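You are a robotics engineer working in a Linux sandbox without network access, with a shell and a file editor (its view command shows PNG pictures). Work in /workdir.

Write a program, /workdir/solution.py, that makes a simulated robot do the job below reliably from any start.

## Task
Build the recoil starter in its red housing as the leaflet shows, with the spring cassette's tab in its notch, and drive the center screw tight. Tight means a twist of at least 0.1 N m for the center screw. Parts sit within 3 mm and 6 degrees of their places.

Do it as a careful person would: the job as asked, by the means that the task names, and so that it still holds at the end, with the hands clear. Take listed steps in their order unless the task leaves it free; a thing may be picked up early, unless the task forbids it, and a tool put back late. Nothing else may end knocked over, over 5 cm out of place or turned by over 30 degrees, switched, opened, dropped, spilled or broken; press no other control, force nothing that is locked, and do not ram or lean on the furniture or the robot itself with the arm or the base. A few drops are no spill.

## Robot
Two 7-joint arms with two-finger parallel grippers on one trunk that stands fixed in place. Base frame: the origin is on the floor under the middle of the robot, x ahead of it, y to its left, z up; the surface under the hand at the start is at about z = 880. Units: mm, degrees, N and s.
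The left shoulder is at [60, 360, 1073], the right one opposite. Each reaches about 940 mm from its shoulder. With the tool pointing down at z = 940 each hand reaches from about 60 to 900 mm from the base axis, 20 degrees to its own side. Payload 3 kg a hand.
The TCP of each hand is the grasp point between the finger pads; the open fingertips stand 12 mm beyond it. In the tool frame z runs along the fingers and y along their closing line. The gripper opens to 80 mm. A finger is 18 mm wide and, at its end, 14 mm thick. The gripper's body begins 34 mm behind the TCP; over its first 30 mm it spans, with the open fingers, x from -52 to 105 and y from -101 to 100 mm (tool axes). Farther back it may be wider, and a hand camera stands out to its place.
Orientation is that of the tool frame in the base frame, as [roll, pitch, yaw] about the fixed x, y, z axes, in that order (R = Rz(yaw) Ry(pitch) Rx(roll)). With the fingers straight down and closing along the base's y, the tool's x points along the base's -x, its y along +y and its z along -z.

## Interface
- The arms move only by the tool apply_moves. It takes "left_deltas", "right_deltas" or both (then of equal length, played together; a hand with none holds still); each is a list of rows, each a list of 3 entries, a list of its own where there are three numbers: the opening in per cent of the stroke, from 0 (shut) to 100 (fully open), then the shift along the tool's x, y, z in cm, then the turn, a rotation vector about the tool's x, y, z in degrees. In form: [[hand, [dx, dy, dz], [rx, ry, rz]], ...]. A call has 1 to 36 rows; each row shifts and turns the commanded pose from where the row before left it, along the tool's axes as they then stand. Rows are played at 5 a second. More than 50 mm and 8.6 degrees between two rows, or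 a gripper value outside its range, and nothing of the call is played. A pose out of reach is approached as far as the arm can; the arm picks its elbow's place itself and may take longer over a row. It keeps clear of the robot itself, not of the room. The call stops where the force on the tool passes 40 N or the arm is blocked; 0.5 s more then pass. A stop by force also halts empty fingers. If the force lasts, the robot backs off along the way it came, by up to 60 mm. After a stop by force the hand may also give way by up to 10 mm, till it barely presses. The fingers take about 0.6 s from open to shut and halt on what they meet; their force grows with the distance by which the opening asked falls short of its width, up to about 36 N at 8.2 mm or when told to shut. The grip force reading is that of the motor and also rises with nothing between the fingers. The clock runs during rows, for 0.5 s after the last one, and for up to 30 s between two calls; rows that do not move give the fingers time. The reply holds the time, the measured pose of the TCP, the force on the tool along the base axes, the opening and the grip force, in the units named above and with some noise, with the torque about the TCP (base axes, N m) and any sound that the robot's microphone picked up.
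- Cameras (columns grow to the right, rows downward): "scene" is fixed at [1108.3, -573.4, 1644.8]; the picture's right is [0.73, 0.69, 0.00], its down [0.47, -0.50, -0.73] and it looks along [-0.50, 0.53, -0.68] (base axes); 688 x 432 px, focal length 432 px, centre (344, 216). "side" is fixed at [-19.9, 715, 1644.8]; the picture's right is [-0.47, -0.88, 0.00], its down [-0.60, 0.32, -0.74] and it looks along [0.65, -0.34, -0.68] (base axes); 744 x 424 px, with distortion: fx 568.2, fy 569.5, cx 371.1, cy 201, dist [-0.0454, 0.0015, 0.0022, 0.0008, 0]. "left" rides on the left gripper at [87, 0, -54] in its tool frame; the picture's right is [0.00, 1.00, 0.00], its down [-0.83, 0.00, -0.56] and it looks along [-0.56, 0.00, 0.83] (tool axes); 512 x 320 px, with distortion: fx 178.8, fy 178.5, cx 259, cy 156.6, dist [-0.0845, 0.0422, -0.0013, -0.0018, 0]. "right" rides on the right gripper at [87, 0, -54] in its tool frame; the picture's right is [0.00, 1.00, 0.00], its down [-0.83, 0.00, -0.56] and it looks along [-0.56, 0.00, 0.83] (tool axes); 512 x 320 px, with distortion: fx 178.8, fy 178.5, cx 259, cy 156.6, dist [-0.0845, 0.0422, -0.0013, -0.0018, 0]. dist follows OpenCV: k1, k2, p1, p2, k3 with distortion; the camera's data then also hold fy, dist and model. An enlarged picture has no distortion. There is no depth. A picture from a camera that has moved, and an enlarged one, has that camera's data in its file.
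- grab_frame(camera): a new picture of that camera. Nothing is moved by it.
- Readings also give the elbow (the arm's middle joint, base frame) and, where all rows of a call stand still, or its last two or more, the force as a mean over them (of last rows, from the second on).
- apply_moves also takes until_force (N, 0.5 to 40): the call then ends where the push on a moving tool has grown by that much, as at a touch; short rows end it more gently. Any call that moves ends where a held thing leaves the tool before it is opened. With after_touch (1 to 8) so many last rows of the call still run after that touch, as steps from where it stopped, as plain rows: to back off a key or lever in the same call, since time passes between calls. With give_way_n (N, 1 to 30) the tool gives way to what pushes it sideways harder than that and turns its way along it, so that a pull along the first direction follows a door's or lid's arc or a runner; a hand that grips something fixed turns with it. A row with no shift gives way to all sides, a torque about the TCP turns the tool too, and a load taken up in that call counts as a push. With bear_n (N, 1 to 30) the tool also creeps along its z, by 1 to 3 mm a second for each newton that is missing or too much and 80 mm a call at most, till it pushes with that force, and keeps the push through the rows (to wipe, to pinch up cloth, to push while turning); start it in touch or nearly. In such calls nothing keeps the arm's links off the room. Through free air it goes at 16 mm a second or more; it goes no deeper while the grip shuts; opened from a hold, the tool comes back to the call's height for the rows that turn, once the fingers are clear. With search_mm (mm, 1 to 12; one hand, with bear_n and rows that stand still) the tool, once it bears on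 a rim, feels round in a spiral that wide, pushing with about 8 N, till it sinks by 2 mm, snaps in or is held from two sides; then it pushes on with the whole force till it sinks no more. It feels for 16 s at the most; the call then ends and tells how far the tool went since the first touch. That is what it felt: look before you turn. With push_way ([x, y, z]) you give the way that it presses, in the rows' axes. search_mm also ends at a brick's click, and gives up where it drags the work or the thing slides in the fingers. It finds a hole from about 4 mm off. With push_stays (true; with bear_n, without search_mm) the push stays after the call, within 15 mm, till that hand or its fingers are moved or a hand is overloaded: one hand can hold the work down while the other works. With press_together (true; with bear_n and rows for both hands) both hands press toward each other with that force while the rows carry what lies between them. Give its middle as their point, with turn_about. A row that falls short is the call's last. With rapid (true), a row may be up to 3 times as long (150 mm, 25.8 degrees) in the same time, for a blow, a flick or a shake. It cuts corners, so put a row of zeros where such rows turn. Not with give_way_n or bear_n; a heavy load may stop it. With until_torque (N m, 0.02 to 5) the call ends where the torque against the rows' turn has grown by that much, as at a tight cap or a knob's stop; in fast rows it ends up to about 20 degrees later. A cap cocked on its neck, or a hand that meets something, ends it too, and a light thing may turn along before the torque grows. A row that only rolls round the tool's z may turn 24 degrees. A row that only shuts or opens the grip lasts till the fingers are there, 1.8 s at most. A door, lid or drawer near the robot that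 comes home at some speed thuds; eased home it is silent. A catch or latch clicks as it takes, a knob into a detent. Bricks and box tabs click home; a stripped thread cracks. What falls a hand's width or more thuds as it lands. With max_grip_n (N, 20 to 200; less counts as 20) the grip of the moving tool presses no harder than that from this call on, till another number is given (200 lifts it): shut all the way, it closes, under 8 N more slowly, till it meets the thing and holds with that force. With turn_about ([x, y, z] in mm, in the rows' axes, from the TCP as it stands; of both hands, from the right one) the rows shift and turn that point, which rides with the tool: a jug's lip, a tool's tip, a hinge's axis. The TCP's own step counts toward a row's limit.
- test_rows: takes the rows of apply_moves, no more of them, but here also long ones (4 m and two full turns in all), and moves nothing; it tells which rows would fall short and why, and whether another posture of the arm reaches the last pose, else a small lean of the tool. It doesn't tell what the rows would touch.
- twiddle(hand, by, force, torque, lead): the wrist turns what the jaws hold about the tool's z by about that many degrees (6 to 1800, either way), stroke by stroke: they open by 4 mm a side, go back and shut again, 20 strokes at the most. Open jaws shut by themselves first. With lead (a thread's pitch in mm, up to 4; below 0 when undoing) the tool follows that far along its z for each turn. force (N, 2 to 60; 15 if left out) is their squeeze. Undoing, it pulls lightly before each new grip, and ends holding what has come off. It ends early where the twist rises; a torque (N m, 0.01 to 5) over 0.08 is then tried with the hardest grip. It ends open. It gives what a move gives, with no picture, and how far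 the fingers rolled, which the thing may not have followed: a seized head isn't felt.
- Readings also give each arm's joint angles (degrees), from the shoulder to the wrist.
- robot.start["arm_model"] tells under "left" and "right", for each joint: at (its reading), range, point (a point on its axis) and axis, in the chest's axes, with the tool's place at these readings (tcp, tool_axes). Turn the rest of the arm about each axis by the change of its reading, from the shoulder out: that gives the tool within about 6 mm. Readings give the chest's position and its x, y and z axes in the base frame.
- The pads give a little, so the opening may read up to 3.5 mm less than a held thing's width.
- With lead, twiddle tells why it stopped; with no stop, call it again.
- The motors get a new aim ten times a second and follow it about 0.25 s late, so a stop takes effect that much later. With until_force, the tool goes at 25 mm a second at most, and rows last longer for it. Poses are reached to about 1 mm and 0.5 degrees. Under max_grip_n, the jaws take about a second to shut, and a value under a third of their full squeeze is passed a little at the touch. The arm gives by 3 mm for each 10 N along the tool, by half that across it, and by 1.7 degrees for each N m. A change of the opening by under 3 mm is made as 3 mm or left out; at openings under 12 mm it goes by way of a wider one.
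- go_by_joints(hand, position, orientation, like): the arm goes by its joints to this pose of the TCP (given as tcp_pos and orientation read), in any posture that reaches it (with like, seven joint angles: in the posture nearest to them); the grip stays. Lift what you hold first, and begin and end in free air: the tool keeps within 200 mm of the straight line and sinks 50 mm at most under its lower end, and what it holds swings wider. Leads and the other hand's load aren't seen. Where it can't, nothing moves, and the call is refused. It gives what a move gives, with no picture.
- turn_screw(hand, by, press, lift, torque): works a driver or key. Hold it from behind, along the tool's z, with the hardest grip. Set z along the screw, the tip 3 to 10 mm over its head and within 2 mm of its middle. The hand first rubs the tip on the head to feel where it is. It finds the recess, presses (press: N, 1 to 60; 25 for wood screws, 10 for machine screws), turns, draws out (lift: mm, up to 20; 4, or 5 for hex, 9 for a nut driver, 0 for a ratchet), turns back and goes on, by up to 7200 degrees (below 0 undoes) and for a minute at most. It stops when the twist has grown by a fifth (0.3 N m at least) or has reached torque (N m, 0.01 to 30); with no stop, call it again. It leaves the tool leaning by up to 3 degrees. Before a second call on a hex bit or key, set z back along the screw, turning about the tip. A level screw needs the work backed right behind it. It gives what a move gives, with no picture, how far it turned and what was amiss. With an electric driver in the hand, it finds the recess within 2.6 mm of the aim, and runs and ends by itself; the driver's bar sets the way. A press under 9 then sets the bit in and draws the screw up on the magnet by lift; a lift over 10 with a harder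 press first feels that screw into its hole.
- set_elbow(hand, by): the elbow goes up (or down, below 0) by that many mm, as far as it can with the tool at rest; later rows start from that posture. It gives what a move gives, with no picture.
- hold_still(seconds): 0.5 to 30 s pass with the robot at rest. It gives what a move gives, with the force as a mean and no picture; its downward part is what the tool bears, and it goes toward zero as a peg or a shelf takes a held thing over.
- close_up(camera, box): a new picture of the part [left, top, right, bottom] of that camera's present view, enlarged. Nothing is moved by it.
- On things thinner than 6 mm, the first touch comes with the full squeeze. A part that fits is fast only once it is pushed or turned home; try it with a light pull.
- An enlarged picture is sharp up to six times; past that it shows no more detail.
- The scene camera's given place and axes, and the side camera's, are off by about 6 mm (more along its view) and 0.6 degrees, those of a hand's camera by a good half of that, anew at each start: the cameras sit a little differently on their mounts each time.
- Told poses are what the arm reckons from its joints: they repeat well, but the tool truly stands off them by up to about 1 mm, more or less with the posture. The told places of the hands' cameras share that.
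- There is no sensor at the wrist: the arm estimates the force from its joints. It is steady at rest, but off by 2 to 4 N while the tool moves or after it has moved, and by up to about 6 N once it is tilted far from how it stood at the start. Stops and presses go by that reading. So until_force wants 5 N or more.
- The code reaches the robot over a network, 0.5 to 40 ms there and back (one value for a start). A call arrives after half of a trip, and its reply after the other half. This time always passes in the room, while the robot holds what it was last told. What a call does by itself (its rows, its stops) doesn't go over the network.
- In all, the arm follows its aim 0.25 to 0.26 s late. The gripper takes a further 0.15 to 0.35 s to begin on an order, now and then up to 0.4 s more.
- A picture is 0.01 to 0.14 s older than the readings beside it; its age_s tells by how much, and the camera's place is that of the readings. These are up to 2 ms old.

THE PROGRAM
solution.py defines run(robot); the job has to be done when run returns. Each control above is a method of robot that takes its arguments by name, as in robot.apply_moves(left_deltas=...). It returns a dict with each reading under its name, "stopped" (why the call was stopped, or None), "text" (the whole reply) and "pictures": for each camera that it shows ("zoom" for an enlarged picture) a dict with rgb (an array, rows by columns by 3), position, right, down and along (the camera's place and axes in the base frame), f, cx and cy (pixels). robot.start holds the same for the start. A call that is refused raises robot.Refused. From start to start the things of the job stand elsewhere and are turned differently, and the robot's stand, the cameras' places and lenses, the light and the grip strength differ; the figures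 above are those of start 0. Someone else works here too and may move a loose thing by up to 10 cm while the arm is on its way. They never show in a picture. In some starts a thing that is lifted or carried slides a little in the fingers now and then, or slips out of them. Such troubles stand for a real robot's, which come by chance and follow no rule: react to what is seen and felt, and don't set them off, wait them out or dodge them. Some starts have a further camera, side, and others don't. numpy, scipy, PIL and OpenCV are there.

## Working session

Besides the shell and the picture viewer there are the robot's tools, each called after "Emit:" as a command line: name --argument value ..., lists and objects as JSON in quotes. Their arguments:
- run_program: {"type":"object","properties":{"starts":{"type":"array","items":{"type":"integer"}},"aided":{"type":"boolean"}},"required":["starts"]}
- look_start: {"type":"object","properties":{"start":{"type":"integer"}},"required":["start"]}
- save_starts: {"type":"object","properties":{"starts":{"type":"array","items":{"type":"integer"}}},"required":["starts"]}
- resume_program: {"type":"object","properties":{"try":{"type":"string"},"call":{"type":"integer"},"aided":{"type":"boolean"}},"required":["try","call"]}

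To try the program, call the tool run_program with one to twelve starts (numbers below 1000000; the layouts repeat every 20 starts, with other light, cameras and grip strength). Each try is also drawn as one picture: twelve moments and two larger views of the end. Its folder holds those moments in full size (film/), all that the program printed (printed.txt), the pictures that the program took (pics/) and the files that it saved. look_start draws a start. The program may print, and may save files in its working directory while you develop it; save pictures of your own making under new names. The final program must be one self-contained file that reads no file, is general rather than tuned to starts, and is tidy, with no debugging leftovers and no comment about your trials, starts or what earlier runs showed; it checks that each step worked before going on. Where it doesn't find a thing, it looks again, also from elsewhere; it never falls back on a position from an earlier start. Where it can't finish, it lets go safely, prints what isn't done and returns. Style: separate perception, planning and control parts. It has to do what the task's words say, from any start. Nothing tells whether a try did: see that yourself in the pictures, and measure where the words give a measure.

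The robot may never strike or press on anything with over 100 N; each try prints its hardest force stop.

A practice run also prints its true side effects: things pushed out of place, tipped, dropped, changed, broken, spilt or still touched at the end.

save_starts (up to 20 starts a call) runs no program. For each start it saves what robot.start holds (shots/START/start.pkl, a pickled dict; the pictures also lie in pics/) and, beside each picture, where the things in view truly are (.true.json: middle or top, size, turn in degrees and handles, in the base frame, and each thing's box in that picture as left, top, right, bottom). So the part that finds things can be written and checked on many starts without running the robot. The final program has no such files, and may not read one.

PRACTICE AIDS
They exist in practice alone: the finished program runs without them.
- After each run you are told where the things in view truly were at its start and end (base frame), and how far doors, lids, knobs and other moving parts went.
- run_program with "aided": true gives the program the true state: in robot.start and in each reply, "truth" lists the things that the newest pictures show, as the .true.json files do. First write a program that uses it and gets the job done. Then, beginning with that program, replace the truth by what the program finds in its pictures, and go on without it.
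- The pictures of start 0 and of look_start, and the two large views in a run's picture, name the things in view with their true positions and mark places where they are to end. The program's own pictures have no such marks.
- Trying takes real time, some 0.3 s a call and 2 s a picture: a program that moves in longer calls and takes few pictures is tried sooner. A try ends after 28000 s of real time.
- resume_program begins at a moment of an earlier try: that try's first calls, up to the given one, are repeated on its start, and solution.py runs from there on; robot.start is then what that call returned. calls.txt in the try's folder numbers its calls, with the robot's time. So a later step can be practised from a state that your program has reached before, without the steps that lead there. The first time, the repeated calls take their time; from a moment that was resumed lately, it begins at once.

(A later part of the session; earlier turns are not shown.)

Emit:
run_program --starts '[0,2]' --aided true

```text
start 0: the program ran to its end; ended at 933 s after 592 calls; force stops 0; side effects: none; picture: runs/015_start0/film.png
truly, at the start (base frame, mm): spring cassette middle [785.0, 268.0, 894.0], turned -35.0 degrees; rope reel middle [768.0, 162.0, 902.0], turned -70.0 degrees; starter pawl middle [772.0, -172.0, 902.0], turned -90.0 degrees; starter pawl middle [772.0, -220.0, 902.0], turned -90.0 degrees; friction collar middle [838.0, -210.0, 894.0], turned -90.0 degrees; friction plate middle [840.0, -300.0, 894.0], turned -90.0 degrees; cross screwdriver middle [694.0, -248.0, 904.0], turned -90.0 degrees; starter housing middle [777.0, -1.0, 915.0], turned -90.0 degrees; starter job board middle [768.0, -20.0, 903.0], turned -90.0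 degrees
truly, at the end (base frame, mm): spring cassette middle [763.0, -22.0, 899.0], turned -89.0 degrees; rope reel middle [768.0, -21.0, 917.0], turned -91.0 degrees; starter pawl middle [769.0, -39.0, 927.0], turned -89.0 degrees; starter pawl middle [766.0, -2.0, 927.0], turned 89.0 degrees; friction collar middle [768.0, -21.0, 932.0], turned -61.0 degrees; friction plate middle [768.0, -21.0, 943.0], turned -95.0 degrees; cross screwdriver middle [695.0, -247.0, 904.0], turned -90.0 degrees; starter leaflet middle [650.0, 643.0, 1013.0], turned -66.0 degrees; maple block middle [770.0, -590.0, 915.0], turned 100.0 degrees; starter job board middle [768.0, -20.0, 903.0], turned -90.0 degrees; starter housing middle [777.0, -2.0, 915.0], turned -90.0 degrees
truly, parts that move: measuring drawer slides from 0 (shut) to 352 (open) mm: 0 at the start, 0 to 0 on the way, 0 at the end; spanners drawer slides from 0 (shut) to 352 (open) mm: 0 at the start, 0 to 0 on the way, 0 at the end; tire inflator pressure dial turns from 0 (shut) to 120 (open) degrees: 0 at the start, 0 to 0 on the way, 0 at the end; tire inflator start button slides from 0 (shut) to 4 (open) mm: -0 at the start, -0 to -0 on the way, -0 at the end; locks drawer slides from 0 (shut) to 352 (open) mm: 0 at the start, 0 to 0 on the way, 0 at the end; arbor press lever turns from 0 (shut) to 110 (open) degrees: -0 at the start, -0 to -0 on the way, -0 at the end
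[82 124s] Trying again: the rope reel slipped out of the fingers.
[121 174s] Trying again: the rope reel does not sit in its place.
[591 930s] The starter is built and its screw is tight.

start 2: the program ran to its end; ended at 825 s after 511 calls; force stops 0; side effects: none; picture: runs/015_start2/film.png
truly, at the start (base frame, mm): spring cassette middle [785.0, 268.0, 894.0], turned -35.0 degrees; rope reel middle [768.0, 162.0, 902.0], turned -70.0 degrees; starter pawl middle [772.0, -172.0, 902.0], turned -90.0 degrees; starter pawl middle [772.0, -220.0, 902.0], turned -90.0 degrees; friction collar middle [838.0, -210.0, 894.0], turned -90.0 degrees; friction plate middle [840.0, -300.0, 894.0], turned -90.0 degrees; cross screwdriver middle [694.0, -248.0, 904.0], turned -90.0 degrees; maple block middle [770.0, -590.0, 915.0], turned 100.0 degrees; starter housing middle [777.0, -1.0, 915.0], turned -90.0 degrees
truly, at the end (base frame, mm): spring cassette middle [763.0, -22.0, 899.0], turned -89.0 degrees; rope reel middle [767.0, -21.0, 917.0], turned -91.0 degrees; starter pawl middle [769.0, -40.0, 927.0], turned -91.0 degrees; starter pawl middle [765.0, -3.0, 927.0], turned 91.0 degrees; friction collar middle [768.0, -21.0, 932.0], turned -90.0 degrees; friction plate middle [767.0, -21.0, 943.0], turned -96.0 degrees; cross screwdriver middle [688.0, -246.0, 904.0], turned -94.0 degrees; starter leaflet middle [719.0, 631.0, 1013.0], turned -70.0 degrees; maple block middle [770.0, -590.0, 915.0], turned 100.0 degrees; starter job board middle [767.0, -21.0, 903.0], turned -90.0 degrees; starter housing middle [776.0, -2.0, 915.0], turned -90.0 degrees
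truly, parts that move: measuring drawer slides from 0 (shut) to 352 (open) mm: 0 at the start, 0 to 0 on the way, 0 at the end; spanners drawer slides from 0 (shut) to 352 (open) mm: 0 at the start, 0 to 0 on the way, 0 at the end; tire inflator pressure dial turns from 0 (shut) to 120 (open) degrees: 0 at the start, 0 to 0 on the way, 0 at the end; tire inflator start button slides from 0 (shut) to 4 (open) mm: -0 at the start, -0 to -0 on the way, -0 at the end; locks drawer slides from 0 (shut) to 352 (open) mm: 0 at the start, 0 to 0 on the way, 0 at the end; bronze bushing slides from 0 (shut) to 17 (open) mm: 0 at the start, 0 to 0 on the way, 0 at the end; arbor press lever turns from 0 (shut) to 110 (open) degrees: -0 at the start, -0 to -0 on the way, -0 at the end
[510 822s] The starter is built and its screw is tight.
```

```bash
cd /workdir; cut -c1-210 runs/015_start0/events.txt
```

```text
[6 5s] calibrate sup 0.87 [211.5 206.  194.5] [0.4, -2.1, -4.5, 0.0, -0.3, 0.1] 0.6s
[12 10s] calibrate sup 0.86 [163.  162.5 159.5] [0.5, -1.3, 5.9, 0.1, -0.4, -0.2] 0.5s
[12 10s]   guess housing scene [([768.0, -12.0, 879.0], 0, 0.47), ([843.0, 965.0, 868.0], 0, 0.32), ([715.0, 2421.0, 868.0], 0, 0.24)] 0.4s
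[14 16s]   guess housing 0 [([768.0, -20.0, 890.0], 0, 0.55)] 0.1s
[21 22s]   #0 identify housing examine sup 0.93 [768.2, -19.9, 889.5, -0.1, -0.1, 120.0] d [  0.1  -0.3  -0.2  -0.1  -0.1 120.4] 0.7s
[27 35s]   guess screwdriver 3 [] 0.0s
[27 35s]   guess screwdriver 4 [([693.0, -349.0, 894.0], 87, 0.68), ([682.0, -32.0, 888.0], 87, 0.38)] 0.1s
[27 35s]   guess rope reel 3 [([768.0, 162.0, 890.0], 0, 0.79)] 0.1s
[27 35s]   guess rope reel 4 [([652.0, -193.0, 916.0], 0, 0.11)] 0.1s
[27 35s]   guess spring cassette 3 [([789.0, 272.0, 889.0], 0, 0.67)] 0.1s
[27 35s]   guess spring cassette 4 [] 0.0s
[27 35s]   guess friction plate 3 [([942.0, 26.0, 883.0], 0, 0.27), ([1025.0, 415.0, 873.0], 0, 0.25)] 0.1s
[27 35s]   guess friction plate 4 [([845.0, -302.0, 884.0], 0, 0.68), ([948.0, -128.0, 887.0], 0, 0.23), ([775.0, -167.0, 880.0], 0, 0.18)] 0.2s
[27 35s]   guess pawl 3 [([909.0, 415.0, 878.0], 0, 0.47), ([904.0, 372.0, 888.0], 0, 0.41), ([949.0, 44.0, 876.0], 0, 0.4)] 0.6s
[27 35s]   guess pawl 4 [([765.0, -220.0, 898.0], 0, 0.73), ([764.0, -171.0, 902.0], 0, 0.69), ([930.0, -51.0, 890.0], 0, 0.45)] 0.9s
[27 35s]   guess pawl 3 [([909.0, 415.0, 878.0], 0, 0.47), ([904.0, 372.0, 888.0], 0, 0.41), ([949.0, 44.0, 876.0], 0, 0.4)] 0.6s
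[27 35s]   guess pawl 4 [([764.0, -171.0, 902.0], 0, 0.69), ([930.0, -51.0, 890.0], 0, 0.45), ([935.0, -98.0, 886.0], 0, 0.44)] 0.9s
[27 35s]   guess friction collar 3 [([685.0, 175.0, 891.0], 90, 0.65), ([683.0, 272.0, 893.0], 90, 0.43), ([944.0, 413.0, 880.0], 0, 0.24)] 0.3s
[27 35s]   guess friction collar 4 [([838.0, -210.0, 891.0], 0, 0.73), ([697.0, -321.0, 894.0], 90, 0.44), ([697.0, -272.0, 900.0], 90, 0.42)] 0.5s
[27 35s]   guess center screw 3 [([767.0, -15.0, 927.0], 0, 0.6), ([681.0, 264.0, 866.0], 0, 0.56), ([822.0, 33.0, 878.0], 0, 0.47)] 0.6s
[27 35s]   guess center screw 4 [([777.0, -273.0, 876.0], 0, 0.67), ([845.0, -201.0, 874.0], 0, 0.36), ([694.0, -338.0, 886.0], 80, 0.32)] 0.6s
[32 49s]   #1 identify spring cassette examine sup 0.64 [788.4, 271.1, 887.5, -0.1, 0.1, 53.3] d [-0.2 -0.8 -1.8 -0.1  0.  -1.7] 0.5s
[32 49s] plan spring cassette ('left', [-0.7, 0.4, 17.5, 45.3, 169.2, -2.0], 9.8, 'twist', np.float64(31.0), np.float64(-2.0)) 1.1s
[35 54s]   #2 track spring cassette take sup 0.65 [788.1, 271.3, 888.0, -0.3, 0.5, 53.9] d [-0.3  0.3  0.5 -0.3  0.3  0.7] 0.1s
[41 60s]     settled [-0.2 -0.4 -0. ] [-0.1  0.2 -0.2]
[44 64s]     grip 55.1
[49 70s]   #3 track spring cassette measure_held sup 0.80 [768.2, -20.0, 949.4, -0.6, -0.4, -0.5] d [-0.7  0.2  0.8 -0.4 -0.3 -0.6] 0.2s
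[49 70s]   #4 refine housing refit_base sup 0.94 [767.4, -20.3, 887.2, 0.0, 0.1, -0.2] d [-0.8 -0.4 -2.2 -0.   0.2 -0.2] 0.1s
[51 72s]     settled [-0.   0.2 -0.4] [0.2 0.3 0.2]
[52 81s]    ! apply_moves ["stopped in row 36 (left hand): the force on the tool changed by as much as was asked; the commanded pose now lies on the row's lin"]
[52 81s] INSERTED spring cassette [ 0.7 -0.   1.2] [0.7, 0.9, 0.3]
[62 94s]   #5 refine housing refit_base sup 0.57 [768.6, -19.6, 888.1, 0.6, -0.3, -0.2] d [ 1.1  0.7  0.9  0.6 -0.4  0. ] 0.2s
[62 94s]   #6 track spring cassette inspect sup 0.72 [769.1, -20.0, 894.4, -0.6, -0.3, 0.4] d [-0.2 -0.4  0.1 -0.6 -0.6  0.4] 0.5s
[62 94s] SITS spring cassette True [0.5, -0.3, 1.3, -1.2, 0.0, 0.5]
[67 103s]   #7 identify rope reel examine sup 0.91 [767.9, 161.5, 888.7, 0.1, -0.2, -159.8] d [-0.2 -0.5 -1.5 -0.1 -0.1 -0.3] 0.5s
[67 103s] plan rope reel ('left', [0.7, -0.2, 28.5, -177.6, 23.4, 7.8], 3.2, 'twist', np.float64(21.0), np.float64(13.0)) 2.2s
[70 109s]   #8 track rope reel take sup 0.91 [767.6, 162.1, 888.4, 0.1, -0.1, -159.6] d [-0.3  0.7 -0.3  0.1 -0.   0.2] 0.1s
[76 114s]     settled [-0.   0.6  0.2] [ 0.2  0.  -0.2]
[79 119s]     grip 55.9
[82 124s]    ! apply_moves ['stopped in row 5 (left hand): the held thing left the tool; the commanded pose is now the measured one']
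[82 124s] PRINT Trying again: the rope reel slipped out of the fingers.
[84 125s]   guess rope reel 17 [([765.0, 115.0, 895.0], 0, 0.33)] 0.1s
[88 128s]   #9 identify rope reel examine sup 0.71 [768.7, 111.7, 905.2, -2.9, -17.3, -44.3] d [  4.1  -3.8  10.6 -12.2 -12.2  26.2] 0.5s
[88 128s] plan rope reel ('left', [-0.7, 0.0, 28.5, 0.0, 175.0, -0.0], 6.9, 'twist', np.float64(-28.0), np.float64(29.0)) 2.7s
[91 134s]   #10 track rope reel take sup 0.63 [769.1, 111.7, 905.1, -3.2, -17.4, -44.3] d [ 0.4  0.  -0.2 -0.3  0.  -0.1] 0.1s
[96 138s]     settled [ 0.2  0.  -0.1] [-0.2  0.2  0.1]
[99 143s]     grip 57.5
[104 149s]   #11 track rope reel measure_held sup 0.71 [766.9, -19.4, 947.4, 0.7, -0.6, 0.9] d [-0.6 -0.1 -0.  -0.  -0.1  1.1] 0.2s
[104 149s]   #12 refine housing refit_base sup 0.95 [768.2, -20.2, 888.0, 0.2, -0.1, -0.1] d [-0.4 -0.7 -0.1 -0.5  0.3  0.1] 0.1s
[110 154s]     settled [-0.1 -0.2  0.1] [ 0.1 -0.1 -0.1]
[111 161s] INSERTED rope reel [ 0.4 -0.   0.2] [-1.3, 1.4, 3.0]
[121 174s]   #13 refine housing refit_base sup 0.43 [768.4, -20.3, 888.3, -0.3, -0.2, 0.0] d [ 0.2 -0.   0.3 -0.5 -0.1  0.1] 0.2s
[121 174s]   #14 track rope reel inspect sup 0.65 [769.2, -18.7, 905.3, 0.1, -0.3, 7.3] d [ 0.5  1.7  1.8 -0.1  0.1  7.4] 0.5s
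[121 174s] SITS rope reel False [0.9, 1.5, 2.0, 0.4, -0.1, 7.3]
[121 174s] PRINT Trying again: the rope reel does not sit in its place.
[125 178s]   #15 identify rope reel examine sup 0.86 [768.7, -19.5, 905.6, 0.2, -0.1, 61.0] d [-0.5 -0.8  0.3 -0.1  0.  53.7] 0.5s
[125 178s] plan rope reel ('right', [0.0, 0.0, 28.5, 23.5, 178.5, 0.0], 4.0, 'twist', np.float64(-20.0), np.float64(41.0)) 3.3s
[127 184s]   #16 track rope reel take sup 0.91 [768.4, -20.0, 905.2, 0.0, -0.4, 60.9] d [-0.3 -0.5 -0.5  0.  -0.3 -0.1] 0.1s
[129 186s]     settled [-0.1 -0.2 -0.4] [ 0.2 -0.1  0.2]
[132 191s]     grip 55.9
[137 197s]   #17 track rope reel measure_held sup 0.92 [769.2, -19.5, 946.3, -0.3, -0.2, 0.2] d [ 1.4  0.1 -0.4  0.  -0.2  0.1] 0.2s
[137 197s]   #18 refine housing refit_base sup 0.94 [769.3, -19.7, 889.7, -0.1, -0.1, 0.2] d [0.9 0.5 1.4 0.2 0.  0.1] 0.1s
[143 203s]     settled [-0.   0.4  0.1] [-0.2 -0.   0. ]
[144 209s] INSERTED rope reel [ 0.5  0.3 -0.1] [-1.3, -0.3, 2.6]
[153 217s]   #19 refine housing refit_base sup 0.91 [768.0, -19.1, 889.1, 0.2, -0.0, -0.0] d [-1.4  0.7 -0.6  0.3  0.1 -0.2] 0.2s
[153 217s]   #20 track rope reel inspect sup 0.86 [768.4, -18.6, 904.2, 0.3, -0.2, 0.1] d [-0.   0.1  0.2  0.6  0.2 -0.1] 0.5s
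[153 217s] SITS rope reel True [0.4, 0.5, 0.1, 0.1, -0.2, 0.1]
[157 223s]   #21 identify friction collar examine sup 0.52 [836.7, -210.1, 889.2, 0.1, 0.1, 0.0] d [-1.4 -0.2 -1.4  0.1  0.1 22.6] 0.6s
[157 223s] plan friction collar ('right', [0.0, 0.0, 14.5, 0.0, 180.0, 0.0], 1.5, 'twist', np.float64(11.0), np.float64(26.0)) 1.4s
[160 227s]   #22 track friction collar take sup 0.88 [838.7, -209.4, 889.0, -0.3, 0.1, 0.0] d [ 2.   0.7 -0.2 -0.4 -0.   0. ] 0.1s
[166 233s]     settled [ 0.4  0.6 -0. ] [-0.2 -0.  -0.1]
[169 238s]     grip 21.8
[174 244s]   #23 track friction collar measure_held sup 0.96 [768.1, -20.0, 948.7, 0.1, 0.0, 0.0] d [ 0.2 -0.4  0.1 -0.1  0.   0. ] 0.2s
[174 244s]   #24 refine housing refit_base sup 0.66 [769.6, -19.7, 888.4, 0.7, -0.7, -0.2] d [ 1.7 -0.6 -0.7  0.5 -0.6 -0.2] 0.1s
[180 250s]     settled [-0.1  0.4 -0.1] [0.  0.3 0. ]
[181 253s] INSERTED friction collar [0.1 0.4 1. ] [-0.9, -1.1, 6.2]
[190 261s]   #25 refine housing refit_base sup 0.73 [769.1, -20.7, 888.6, -0.1, -0.4, -0.4] d [-0.5 -1.   0.2 -0.8  0.3 -0.2] 0.2s
[190 261s]   #26 track friction collar inspect sup 0.67 [768.8, -19.5, 925.9, 0.1, 0.3, -0.0] d [ 0.   1.2 -1.7 -0.5  0.9 -0. ] 0.4s
[190 261s] SITS friction collar True [-0.1, 1.1, -0.7, 0.2, 0.7, -0.0]
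[194 267s]   #27 identify pawl examine sup 0.81 [762.0, -172.3, 903.0, 0.0, 0.0, -0.2] d [-1.5 -1.1  1.5  0.   0.   1.5] 1.2s
[194 267s] plan pawl ('right', [10.2, -2.1, 13.5, 115.7, -137.9, -0.0], 5.6, 'twist', np.float64(-65.0), np.float64(-56.0)) 1.2s
[197 274s]   #28 track pawl* take sup 1.00 [762.3, -172.0, 902.1, 0.2, -0.1, -0.0] d [ 0.2  0.2 -0.9  0.2 -0.1  0.2] 0.1s
[203 280s]     settled [ 0.2 -0.3  0.2] [ 0.1 -0.1 -0.1]
[206 284s]     grip 28.9
[212 290s]   #29 track pawl measure_held sup 0.99 [761.7, -39.4, 941.7, 0.3, 0.4, 0.9] d [ 0.  -0.4  0.1  0.1  0.5  0.9] 0.2s
[212 290s]   #30 refine rope reel refit_base sup 0.91 [768.5, -20.5, 905.2, 0.3, -0.2, -0.0] d [-1.1 -0.3  1.5 -0.  -0.  -0.1] 0.1s
[215 293s]     settled [-0.2 -0.   0.5] [-0.1 -0.2 -0.1]
[216 295s] INSERTED pawl [-0.5 -0.1 -0.6] [0.1, 0.6, 3.2]
[225 302s]   #31 refine rope reel refit_base sup 0.77 [769.1, -20.2, 904.3, 0.2, -0.2, 0.2] d [ 0.6  0.3 -0.9 -0.1  0.1  0.3] 0.1s
[225 302s]   #32 track pawl* inspect sup 0.92 [761.4, -39.4, 927.0, -0.0, -0.1, -0.4] d [ 1.  -0.1  0.6 -0.3  0.3 -0.3] 0.3s
[225 302s] SITS pawl True [0.4, -0.2, 0.0, -0.2, 0.1, -0.7]
[229 307s]   #33 identify pawl examine sup 0.78 [762.2, -219.9, 903.1, 0.0, 0.0, 0.0] d [-2.7 -0.2  5.1  0.   0.  -1.3] 1.2s
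[229 307s] plan pawl ('right', [10.2, -2.1, 13.5, 137.9, 115.7, 0.0], 6.7, 'twist', np.float64(111.0), np.float64(-53.0)) 1.1s
[232 313s]   #34 track pawl* take sup 1.00 [763.1, -220.4, 902.4, -0.2, -0.1, -0.0] d [ 0.9 -0.4 -0.6 -0.2 -0.1 -0. ] 0.1s
[235 316s]     settled [ 0.1  0.1 -0.4] [ 0.3 -0.   0. ]
[238 321s]     grip 28.9
[245 334s]   #35 track pawl measure_held sup 0.91 [776.9, -2.3, 942.8, 0.7, 1.0, -179.7] d [ 0.  -1.2 -0.5  0.4 -0.3  0.3] 0.2s
[245 334s]   #36 refine rope reel refit_base sup 0.79 [769.2, -20.4, 904.6, 0.3, -0.2, 0.1] d [ 0.1 -0.2  0.3  0.1 -0.1 -0.2] 0.1s
[251 340s]     settled [-0.4 -0.5  1.1] [0.1 0.1 0.2]
[252 342s] INSERTED pawl [-0.3 -0.3 -0.6] [0.3, 0.5, 3.2]
[261 349s]   #37 refine rope reel refit_base sup 0.76 [769.1, -19.9, 904.3, 0.2, -0.3, -1.4] d [-0.1  0.5 -0.3 -0.1 -0.1 -1.5] 0.1s
[261 349s]   #38 track pawl* inspect sup 0.99 [777.1, -1.1, 926.9, 0.5, 0.8, -179.8] d [ 0.3  0.3  0.2  0.1 -0.2 -0. ] 0.3s
[261 349s] SITS pawl True [0.4, -0.2, -0.3, -0.3, 0.0, 1.7]
[265 356s]   #39 identify friction plate examine sup 0.73 [840.9, -299.7, 889.2, -0.2, -0.0, 0.0] d [-4.2  1.8  5.2 -0.2 -0.  11.4] 0.6s
[265 356s] plan friction plate ('right', [0.0, 0.0, 17.0, 0.0, 180.0, 0.0], 2.7, 'twist', np.float64(4.0), np.float64(26.0)) 1.3s
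[268 360s]   #40 track friction plate take sup 0.80 [840.7, -299.6, 889.9, -0.1, -0.1, 0.0] d [-0.2  0.2  0.7  0.1 -0.1  0. ] 0.1s
[271 363s]     settled [0.1 0.  0.1] [-0.1  0.  -0. ]
[274 368s]     grip 25.0
[279 374s]   #41 track friction plate measure_held sup 0.82 [769.3, -21.2, 947.5, 2.4, -1.6, 0.3] d [ 1.5  0.3 -1.1  2.6 -1.3  0. ] 0.2s
[279 374s]   #42 refine housing refit_base sup 0.96 [769.4, -20.6, 889.2, -0.1, -0.0, -0.1] d [ 0.8 -0.3 -0.1  0.   0.4  0.2] 0.1s
[281 376s]     settled [-0.2 -0.1  0.5] [ 0.1 -0.1  0. ]
[282 378s] INSERTED friction plate [ 0.1  0.4 -0.3] [1.9, 1.9, 3.4]
[291 386s]   #43 refine housing refit_base sup 0.70 [768.6, -20.6, 888.8, -0.5, 0.6, -0.1] d [-0.8 -0.  -0.3 -0.4  0.6  0.1] 0.2s
[291 386s]   #44 track friction plate inspect sup 0.52 [768.0, -20.4, 936.8, 0.2, 1.0, 0.3] d [-0.8 -0.3  0.3  0.1  1.4  0. ] 0.4s
[291 386s] SITS friction plate True [-1.2, -0.2, -0.0, 0.6, 0.4, 0.0]
[295 391s]   #45 identify center screw examine sup 0.68 [769.2, -269.5, 891.0, 0.0, -0.0, -0.0] d [-7.7  3.7 15.2  0.  -0.   1.8] 0.7s
[295 391s] plan center screw ('right', [0.0, 0.0, 22.5, 0.0, 180.0, 0.0], 2.5, 'twist', np.float64(7.0), np.float64(26.0)) 2.8s
[298 397s]   #46 track center screw* take sup 0.85 [769.9, -269.8, 893.1, -0.7, -0.3, -0.0] d [ 0.7 -0.3  2.2 -0.7 -0.3 -0. ] 0.1s
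[301 400s]     settled [ 0.   0.  -0.1] [-0.1  0.3  0.1]
[304 405s]     grip 9.9
[310 411s]   #47 track center screw measure_held sup 0.95 [768.5, -20.6, 954.5, 0.1, -0.9, 0.3] d [ 0.4 -0.3 -0.8 -0.2 -1.7 -0. ] 0.2s
[310 411s]   #48 refine friction plate refit_base sup 0.80 [768.0, -20.4, 937.6, 0.0, -0.2, 0.3] d [ 0.   0.   0.7 -0.1 -1.2 -0. ] 0.0s
[313 414s]     settled [ 0.1  0.1 -0. ] [ 0.  -0.1 -0. ]
[314 416s]    ! apply_moves ["stopped in row 10 (right hand): the force on the tool changed by as much as was asked; the commanded pose now lies on the row's li"]
[314 416s] INSERTED center screw [ 0.2  0.2 -1.3] [-0.6, -0.4, -0.6]
[322 423s]   #49 refine friction plate refit_base sup 0.63 [767.5, -21.0, 937.8, -0.3, -0.4, 0.3] d [-0.5 -0.6  0.3 -0.3 -0.2 -0. ] 0.1s
[322 423s]   #50 track center screw* inspect sup 0.64 [768.0, -20.2, 940.9, 2.5, -0.3, 0.3] d [ 0.2  0.5  1.4  2.4 -0.  -0. ] 0.3s
[322 423s] SITS center screw True [0.5, 0.7, 0.1, 2.8, 0.1, -0.0]
[329 430s]     settled [-0.1  0.1 -0.5] [0.  0.1 0.2]
[331 492s]    ! twiddle ['fingers rolled: 1000.0', 'strokes: 7']
[338 499s]   #51 refine friction plate refit_base sup 0.72 [767.7, -19.7, 937.3, -0.1, -0.7, 0.3] d [ 0.1  1.2 -0.6  0.2 -0.4  0. ] 0.1s
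[338 499s]   #52 track center screw* inspect sup 0.78 [768.5, -19.7, 937.6, 0.5, -0.5, 0.3] d [ 0.3 -0.7 -0.3 -2.  -0.2 -0. ] 0.3s
[345 506s]     settled [ 0.6  0.7 -0. ] [-0.2  0.1 -0.2]
[347 569s]    ! twiddle ['fingers rolled: 1000.0', 'strokes: 7']
[354 576s]   #53 refine friction plate refit_base sup 0.63 [767.1, -20.0, 937.7, -0.5, -0.7, 0.3] d [-0.5 -0.3  0.5 -0.3  0.  -0. ] 0.1s
[354 576s]   #54 track center screw* inspect sup 0.57 [767.6, -19.8, 935.6, 0.6, 0.3, 0.3] d [-0.4  0.2  0.   0.   0.8  0. ] 0.3s
[360 582s]     settled [-0.2  0.  -0.4] [-0.   0.1  0.1]
[362 638s]    ! twiddle ['fingers rolled: 483.0', 'strokes: 7']
[369 643s]   #55 refine friction plate refit_base sup 0.49 [767.5, -20.5, 937.7, -0.7, -0.4, 0.3] d [ 0.3 -0.5 -0.  -0.2  0.3 -0. ] 0.1s
[369 643s]   #56 track center screw* inspect sup 0.61 [768.0, -20.5, 934.4, -0.1, -0.3, 0.3] d [ 0.1 -0.2 -0.5 -0.7 -0.5 -0. ] 0.3s
[373 649s]   #57 identify screwdriver examine sup 0.75 [692.3, -348.2, 896.4, -67.5, -66.9, -71.0] d [-1.2  0.5  2.3  0.1 -0.  -0.1] 0.4s
[376 654s]   #58 track screwdriver take sup 0.94 [693.7, -348.9, 896.6, -67.2, -66.8, -71.0] d [ 1.4 -0.7  0.2  0.2 -0.   0.2] 0.1s
[378 656s]     settled [0.  0.1 0.5] [0.1 0.1 0.2]
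[381 661s]     grip 32.8
[388 674s]   #59 refine friction plate measure_bit sup 0.62 [767.3, -20.9, 936.6, -0.6, -0.2, 0.3] d [-0.2 -0.4 -1.1  0.   0.2 -0. ] 0.0s
[388 674s]   #60 track screwdriver measure_bit sup 0.81 [766.9, -18.3, 965.4, 0.4, 0.2, -91.2] d [-1.   2.1 -1.1  0.2 -0.4 -0. ] 0.2s
[391 677s]     settled [0.2 0.  0.1] [0.1 0.2 0.1]
[395 680s]   #61 refine friction plate measure_bit sup 0.68 [766.7, -19.4, 937.1, -0.2, -0.0, 0.3] d [-0.8  1.1 -0.6  0.5  0.4 -0. ] 0.0s
[395 680s]   #62 track screwdriver measure_bit sup 0.82 [767.1, -19.1, 956.9, -0.2, 0.4, -91.2] d [-1.1  1.3 -0.5  0.   0.2  0. ] 0.2s
[398 683s]     settled [ 0.  -0.1 -0.3] [-0.2  0.   0.1]
[399 686s]    ! apply_moves ["stopped in row 11 (right hand): the force on the tool changed by as much as was asked; the commanded pose now lies on the row's li"]
[404 691s]     torque 0.18 yaw 89.0 tip [767.9 -18.6 951.2]
[417 711s]     torque 0.78 yaw 35.0 tip [769.3 -19.6 950.3]
[423 718s]     torque 0.73 yaw 23.0 tip [769.4 -19.7 950.1]
[428 724s]     torque 0.75 yaw 18.0 tip [769.3 -19.6 950.1]
[433 730s]     torque 0.9 yaw 12.0 tip [769.2 -19.7 950. ]
[437 734s]     torque 0.75 yaw 12.0 tip [769.  -19.8 950. ]
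[442 740s]     torque 0.5 yaw 11.0 tip [769.  -18.8 954.7]
[447 749s]   #63 refine friction plate measure_bit sup 0.54 [767.9, -21.7, 936.4, -0.5, -0.0, 0.3] d [ 0.5 -1.2 -1.4  0.2  0.4 -0. ] 0.0s
[447 749s]   #64 track screwdriver measure_bit sup 0.81 [767.3, -21.0, 957.1, -0.7, 0.6, -92.8] d [ 0.4 -0.7 -1.1  0.1  0.1 -0. ] 0.2s
[453 754s]     settled [-0.4 -0.2  0.3] [0.  0.2 0.1]
[457 758s]   #65 refine friction plate measure_bit sup 0.54 [767.4, -21.2, 937.2, -0.3, -0.8, 0.3] d [-0.1 -0.7 -0.6  0.3 -0.4  0. ] 0.0s
[457 758s]   #66 track screwdriver measure_bit sup 0.82 [767.6, -22.7, 956.6, -0.3, 0.1, -91.2] d [ 0.1 -2.  -1.  -0.2  0.   0. ] 0.2s
[458 759s]     settled [0.1 0.1 0.5] [-0.2  0.2  0.1]
[462 762s]   #67 refine friction plate measure_bit sup 0.57 [767.3, -21.9, 936.8, -0.4, -0.1, 0.3] d [-0.2 -1.4 -1.   0.2  0.3 -0. ] 0.0s
[462 762s]   #68 track screwdriver measure_bit sup 0.77 [767.5, -20.8, 957.2, -0.3, -0.2, -91.2] d [-0.5 -0.4 -0.6 -0.2 -0.2  0. ] 0.2s
[466 766s]     settled [ 0.   0.2 -0.4] [-0.3  0.   0.1]
[467 769s]    ! apply_moves ["stopped in row 10 (right hand): the force on the tool changed by as much as was asked; the commanded pose now lies on the row's li"]
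[472 774s]     torque 0.26 yaw 89.0 tip [767.9 -19.3 951.6]
[489 800s]     torque 0.88 yaw 11.0 tip [769.5 -19.8 950.4]
[494 806s]     torque 0.98 yaw 5.0 tip [768.8 -19.7 950.1]
[498 810s]     torque 0.84 yaw 5.0 tip [769.  -19.8 950.1]
[503 817s]     torque 0.52 yaw 5.0 tip [768.7 -19.7 955. ]
[508 825s]   #69 refine friction plate measure_bit sup 0.71 [768.8, -22.1, 936.0, -0.6, -0.6, 0.3] d [ 1.3 -1.6 -1.7  0.  -0.2  0. ] 0.0s
[508 825s]   #70 track screwdriver measure_bit sup 0.78 [768.3, -23.4, 956.9, -0.1, 0.2, -93.0] d [ 1.2 -2.5 -2.   0.1  0.  -0. ] 0.2s
[514 830s]     settled [ 0.1 -0.   0.5] [0.2 0.1 0.2]
[518 834s]   #71 refine friction plate measure_bit sup 0.50 [768.3, -21.1, 936.5, -0.9, -0.7, 0.3] d [ 0.9 -0.6 -1.2 -0.3 -0.4  0. ] 0.0s
[518 834s]   #72 track screwdriver measure_bit sup 0.85 [768.8, -22.4, 955.2, -0.9, -0.8, -91.2] d [ 0.8 -1.9 -2.6 -1.2 -0.   0. ] 0.2s
[519 835s]     settled [-0.  -0.1 -0.2] [0.3 0.  0.1]
[523 838s]   #73 refine friction plate measure_bit sup 0.56 [768.1, -21.0, 936.7, -1.0, -1.0, 0.3] d [ 0.7 -0.5 -1.1 -0.4 -0.7  0. ] 0.0s
[523 838s]   #74 track screwdriver measure_bit sup 0.82 [767.9, -19.0, 957.1, 0.8, 1.3, -91.3] d [-0.   1.5  0.1  1.1  0.2 -0. ] 0.2s
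[526 841s]     settled [ 0.1  0.1 -0.3] [ 0.3 -0.1 -0.1]
[530 845s]   #75 refine friction plate measure_bit sup 0.37 [767.7, -20.2, 936.9, -0.6, -0.0, 0.3] d [ 0.3  0.3 -0.8  0.1  0.4 -0. ] 0.0s
[530 845s]   #76 track screwdriver measure_bit sup 0.81 [769.1, -20.9, 955.8, 0.3, 0.2, -91.4] d [ 1.1 -0.5 -1.2  0.   0.   0. ] 0.2s
[536 850s]     settled [ 0.  -0.2 -0.3] [-0.1  0.1  0.3]
[537 853s]    ! apply_moves ["stopped in row 11 (right hand): the force on the tool changed by as much as was asked; the commanded pose now lies on the row's li"]
[542 858s]     torque 0.26 yaw 89.0 tip [768.6 -19.2 950.7]
[560 887s]     torque 0.89 yaw 6.0 tip [768.2 -20.4 949.2]
[565 893s]     torque 1.1 yaw 0.0 tip [767.6 -20.1 949.3]
[569 897s]     torque 0.92 yaw -0.0 tip [767.7 -20.1 949.4]
[574 903s]     torque 0.48 yaw -1.0 tip [768.  -20.  954.2]
[583 919s]     settled [-0.4  0.3  0.3] [-0. -0.  0.]
[591 930s]   #77 identify screwdriver examine sup 0.83 [694.3, -347.0, 892.8, -65.7, -65.7, -71.6] d [ 1.2  1.6 -2.   2.   0.   0.3] 0.4s
[591 930s] PRINT The starter is built and its screw is tight.
```

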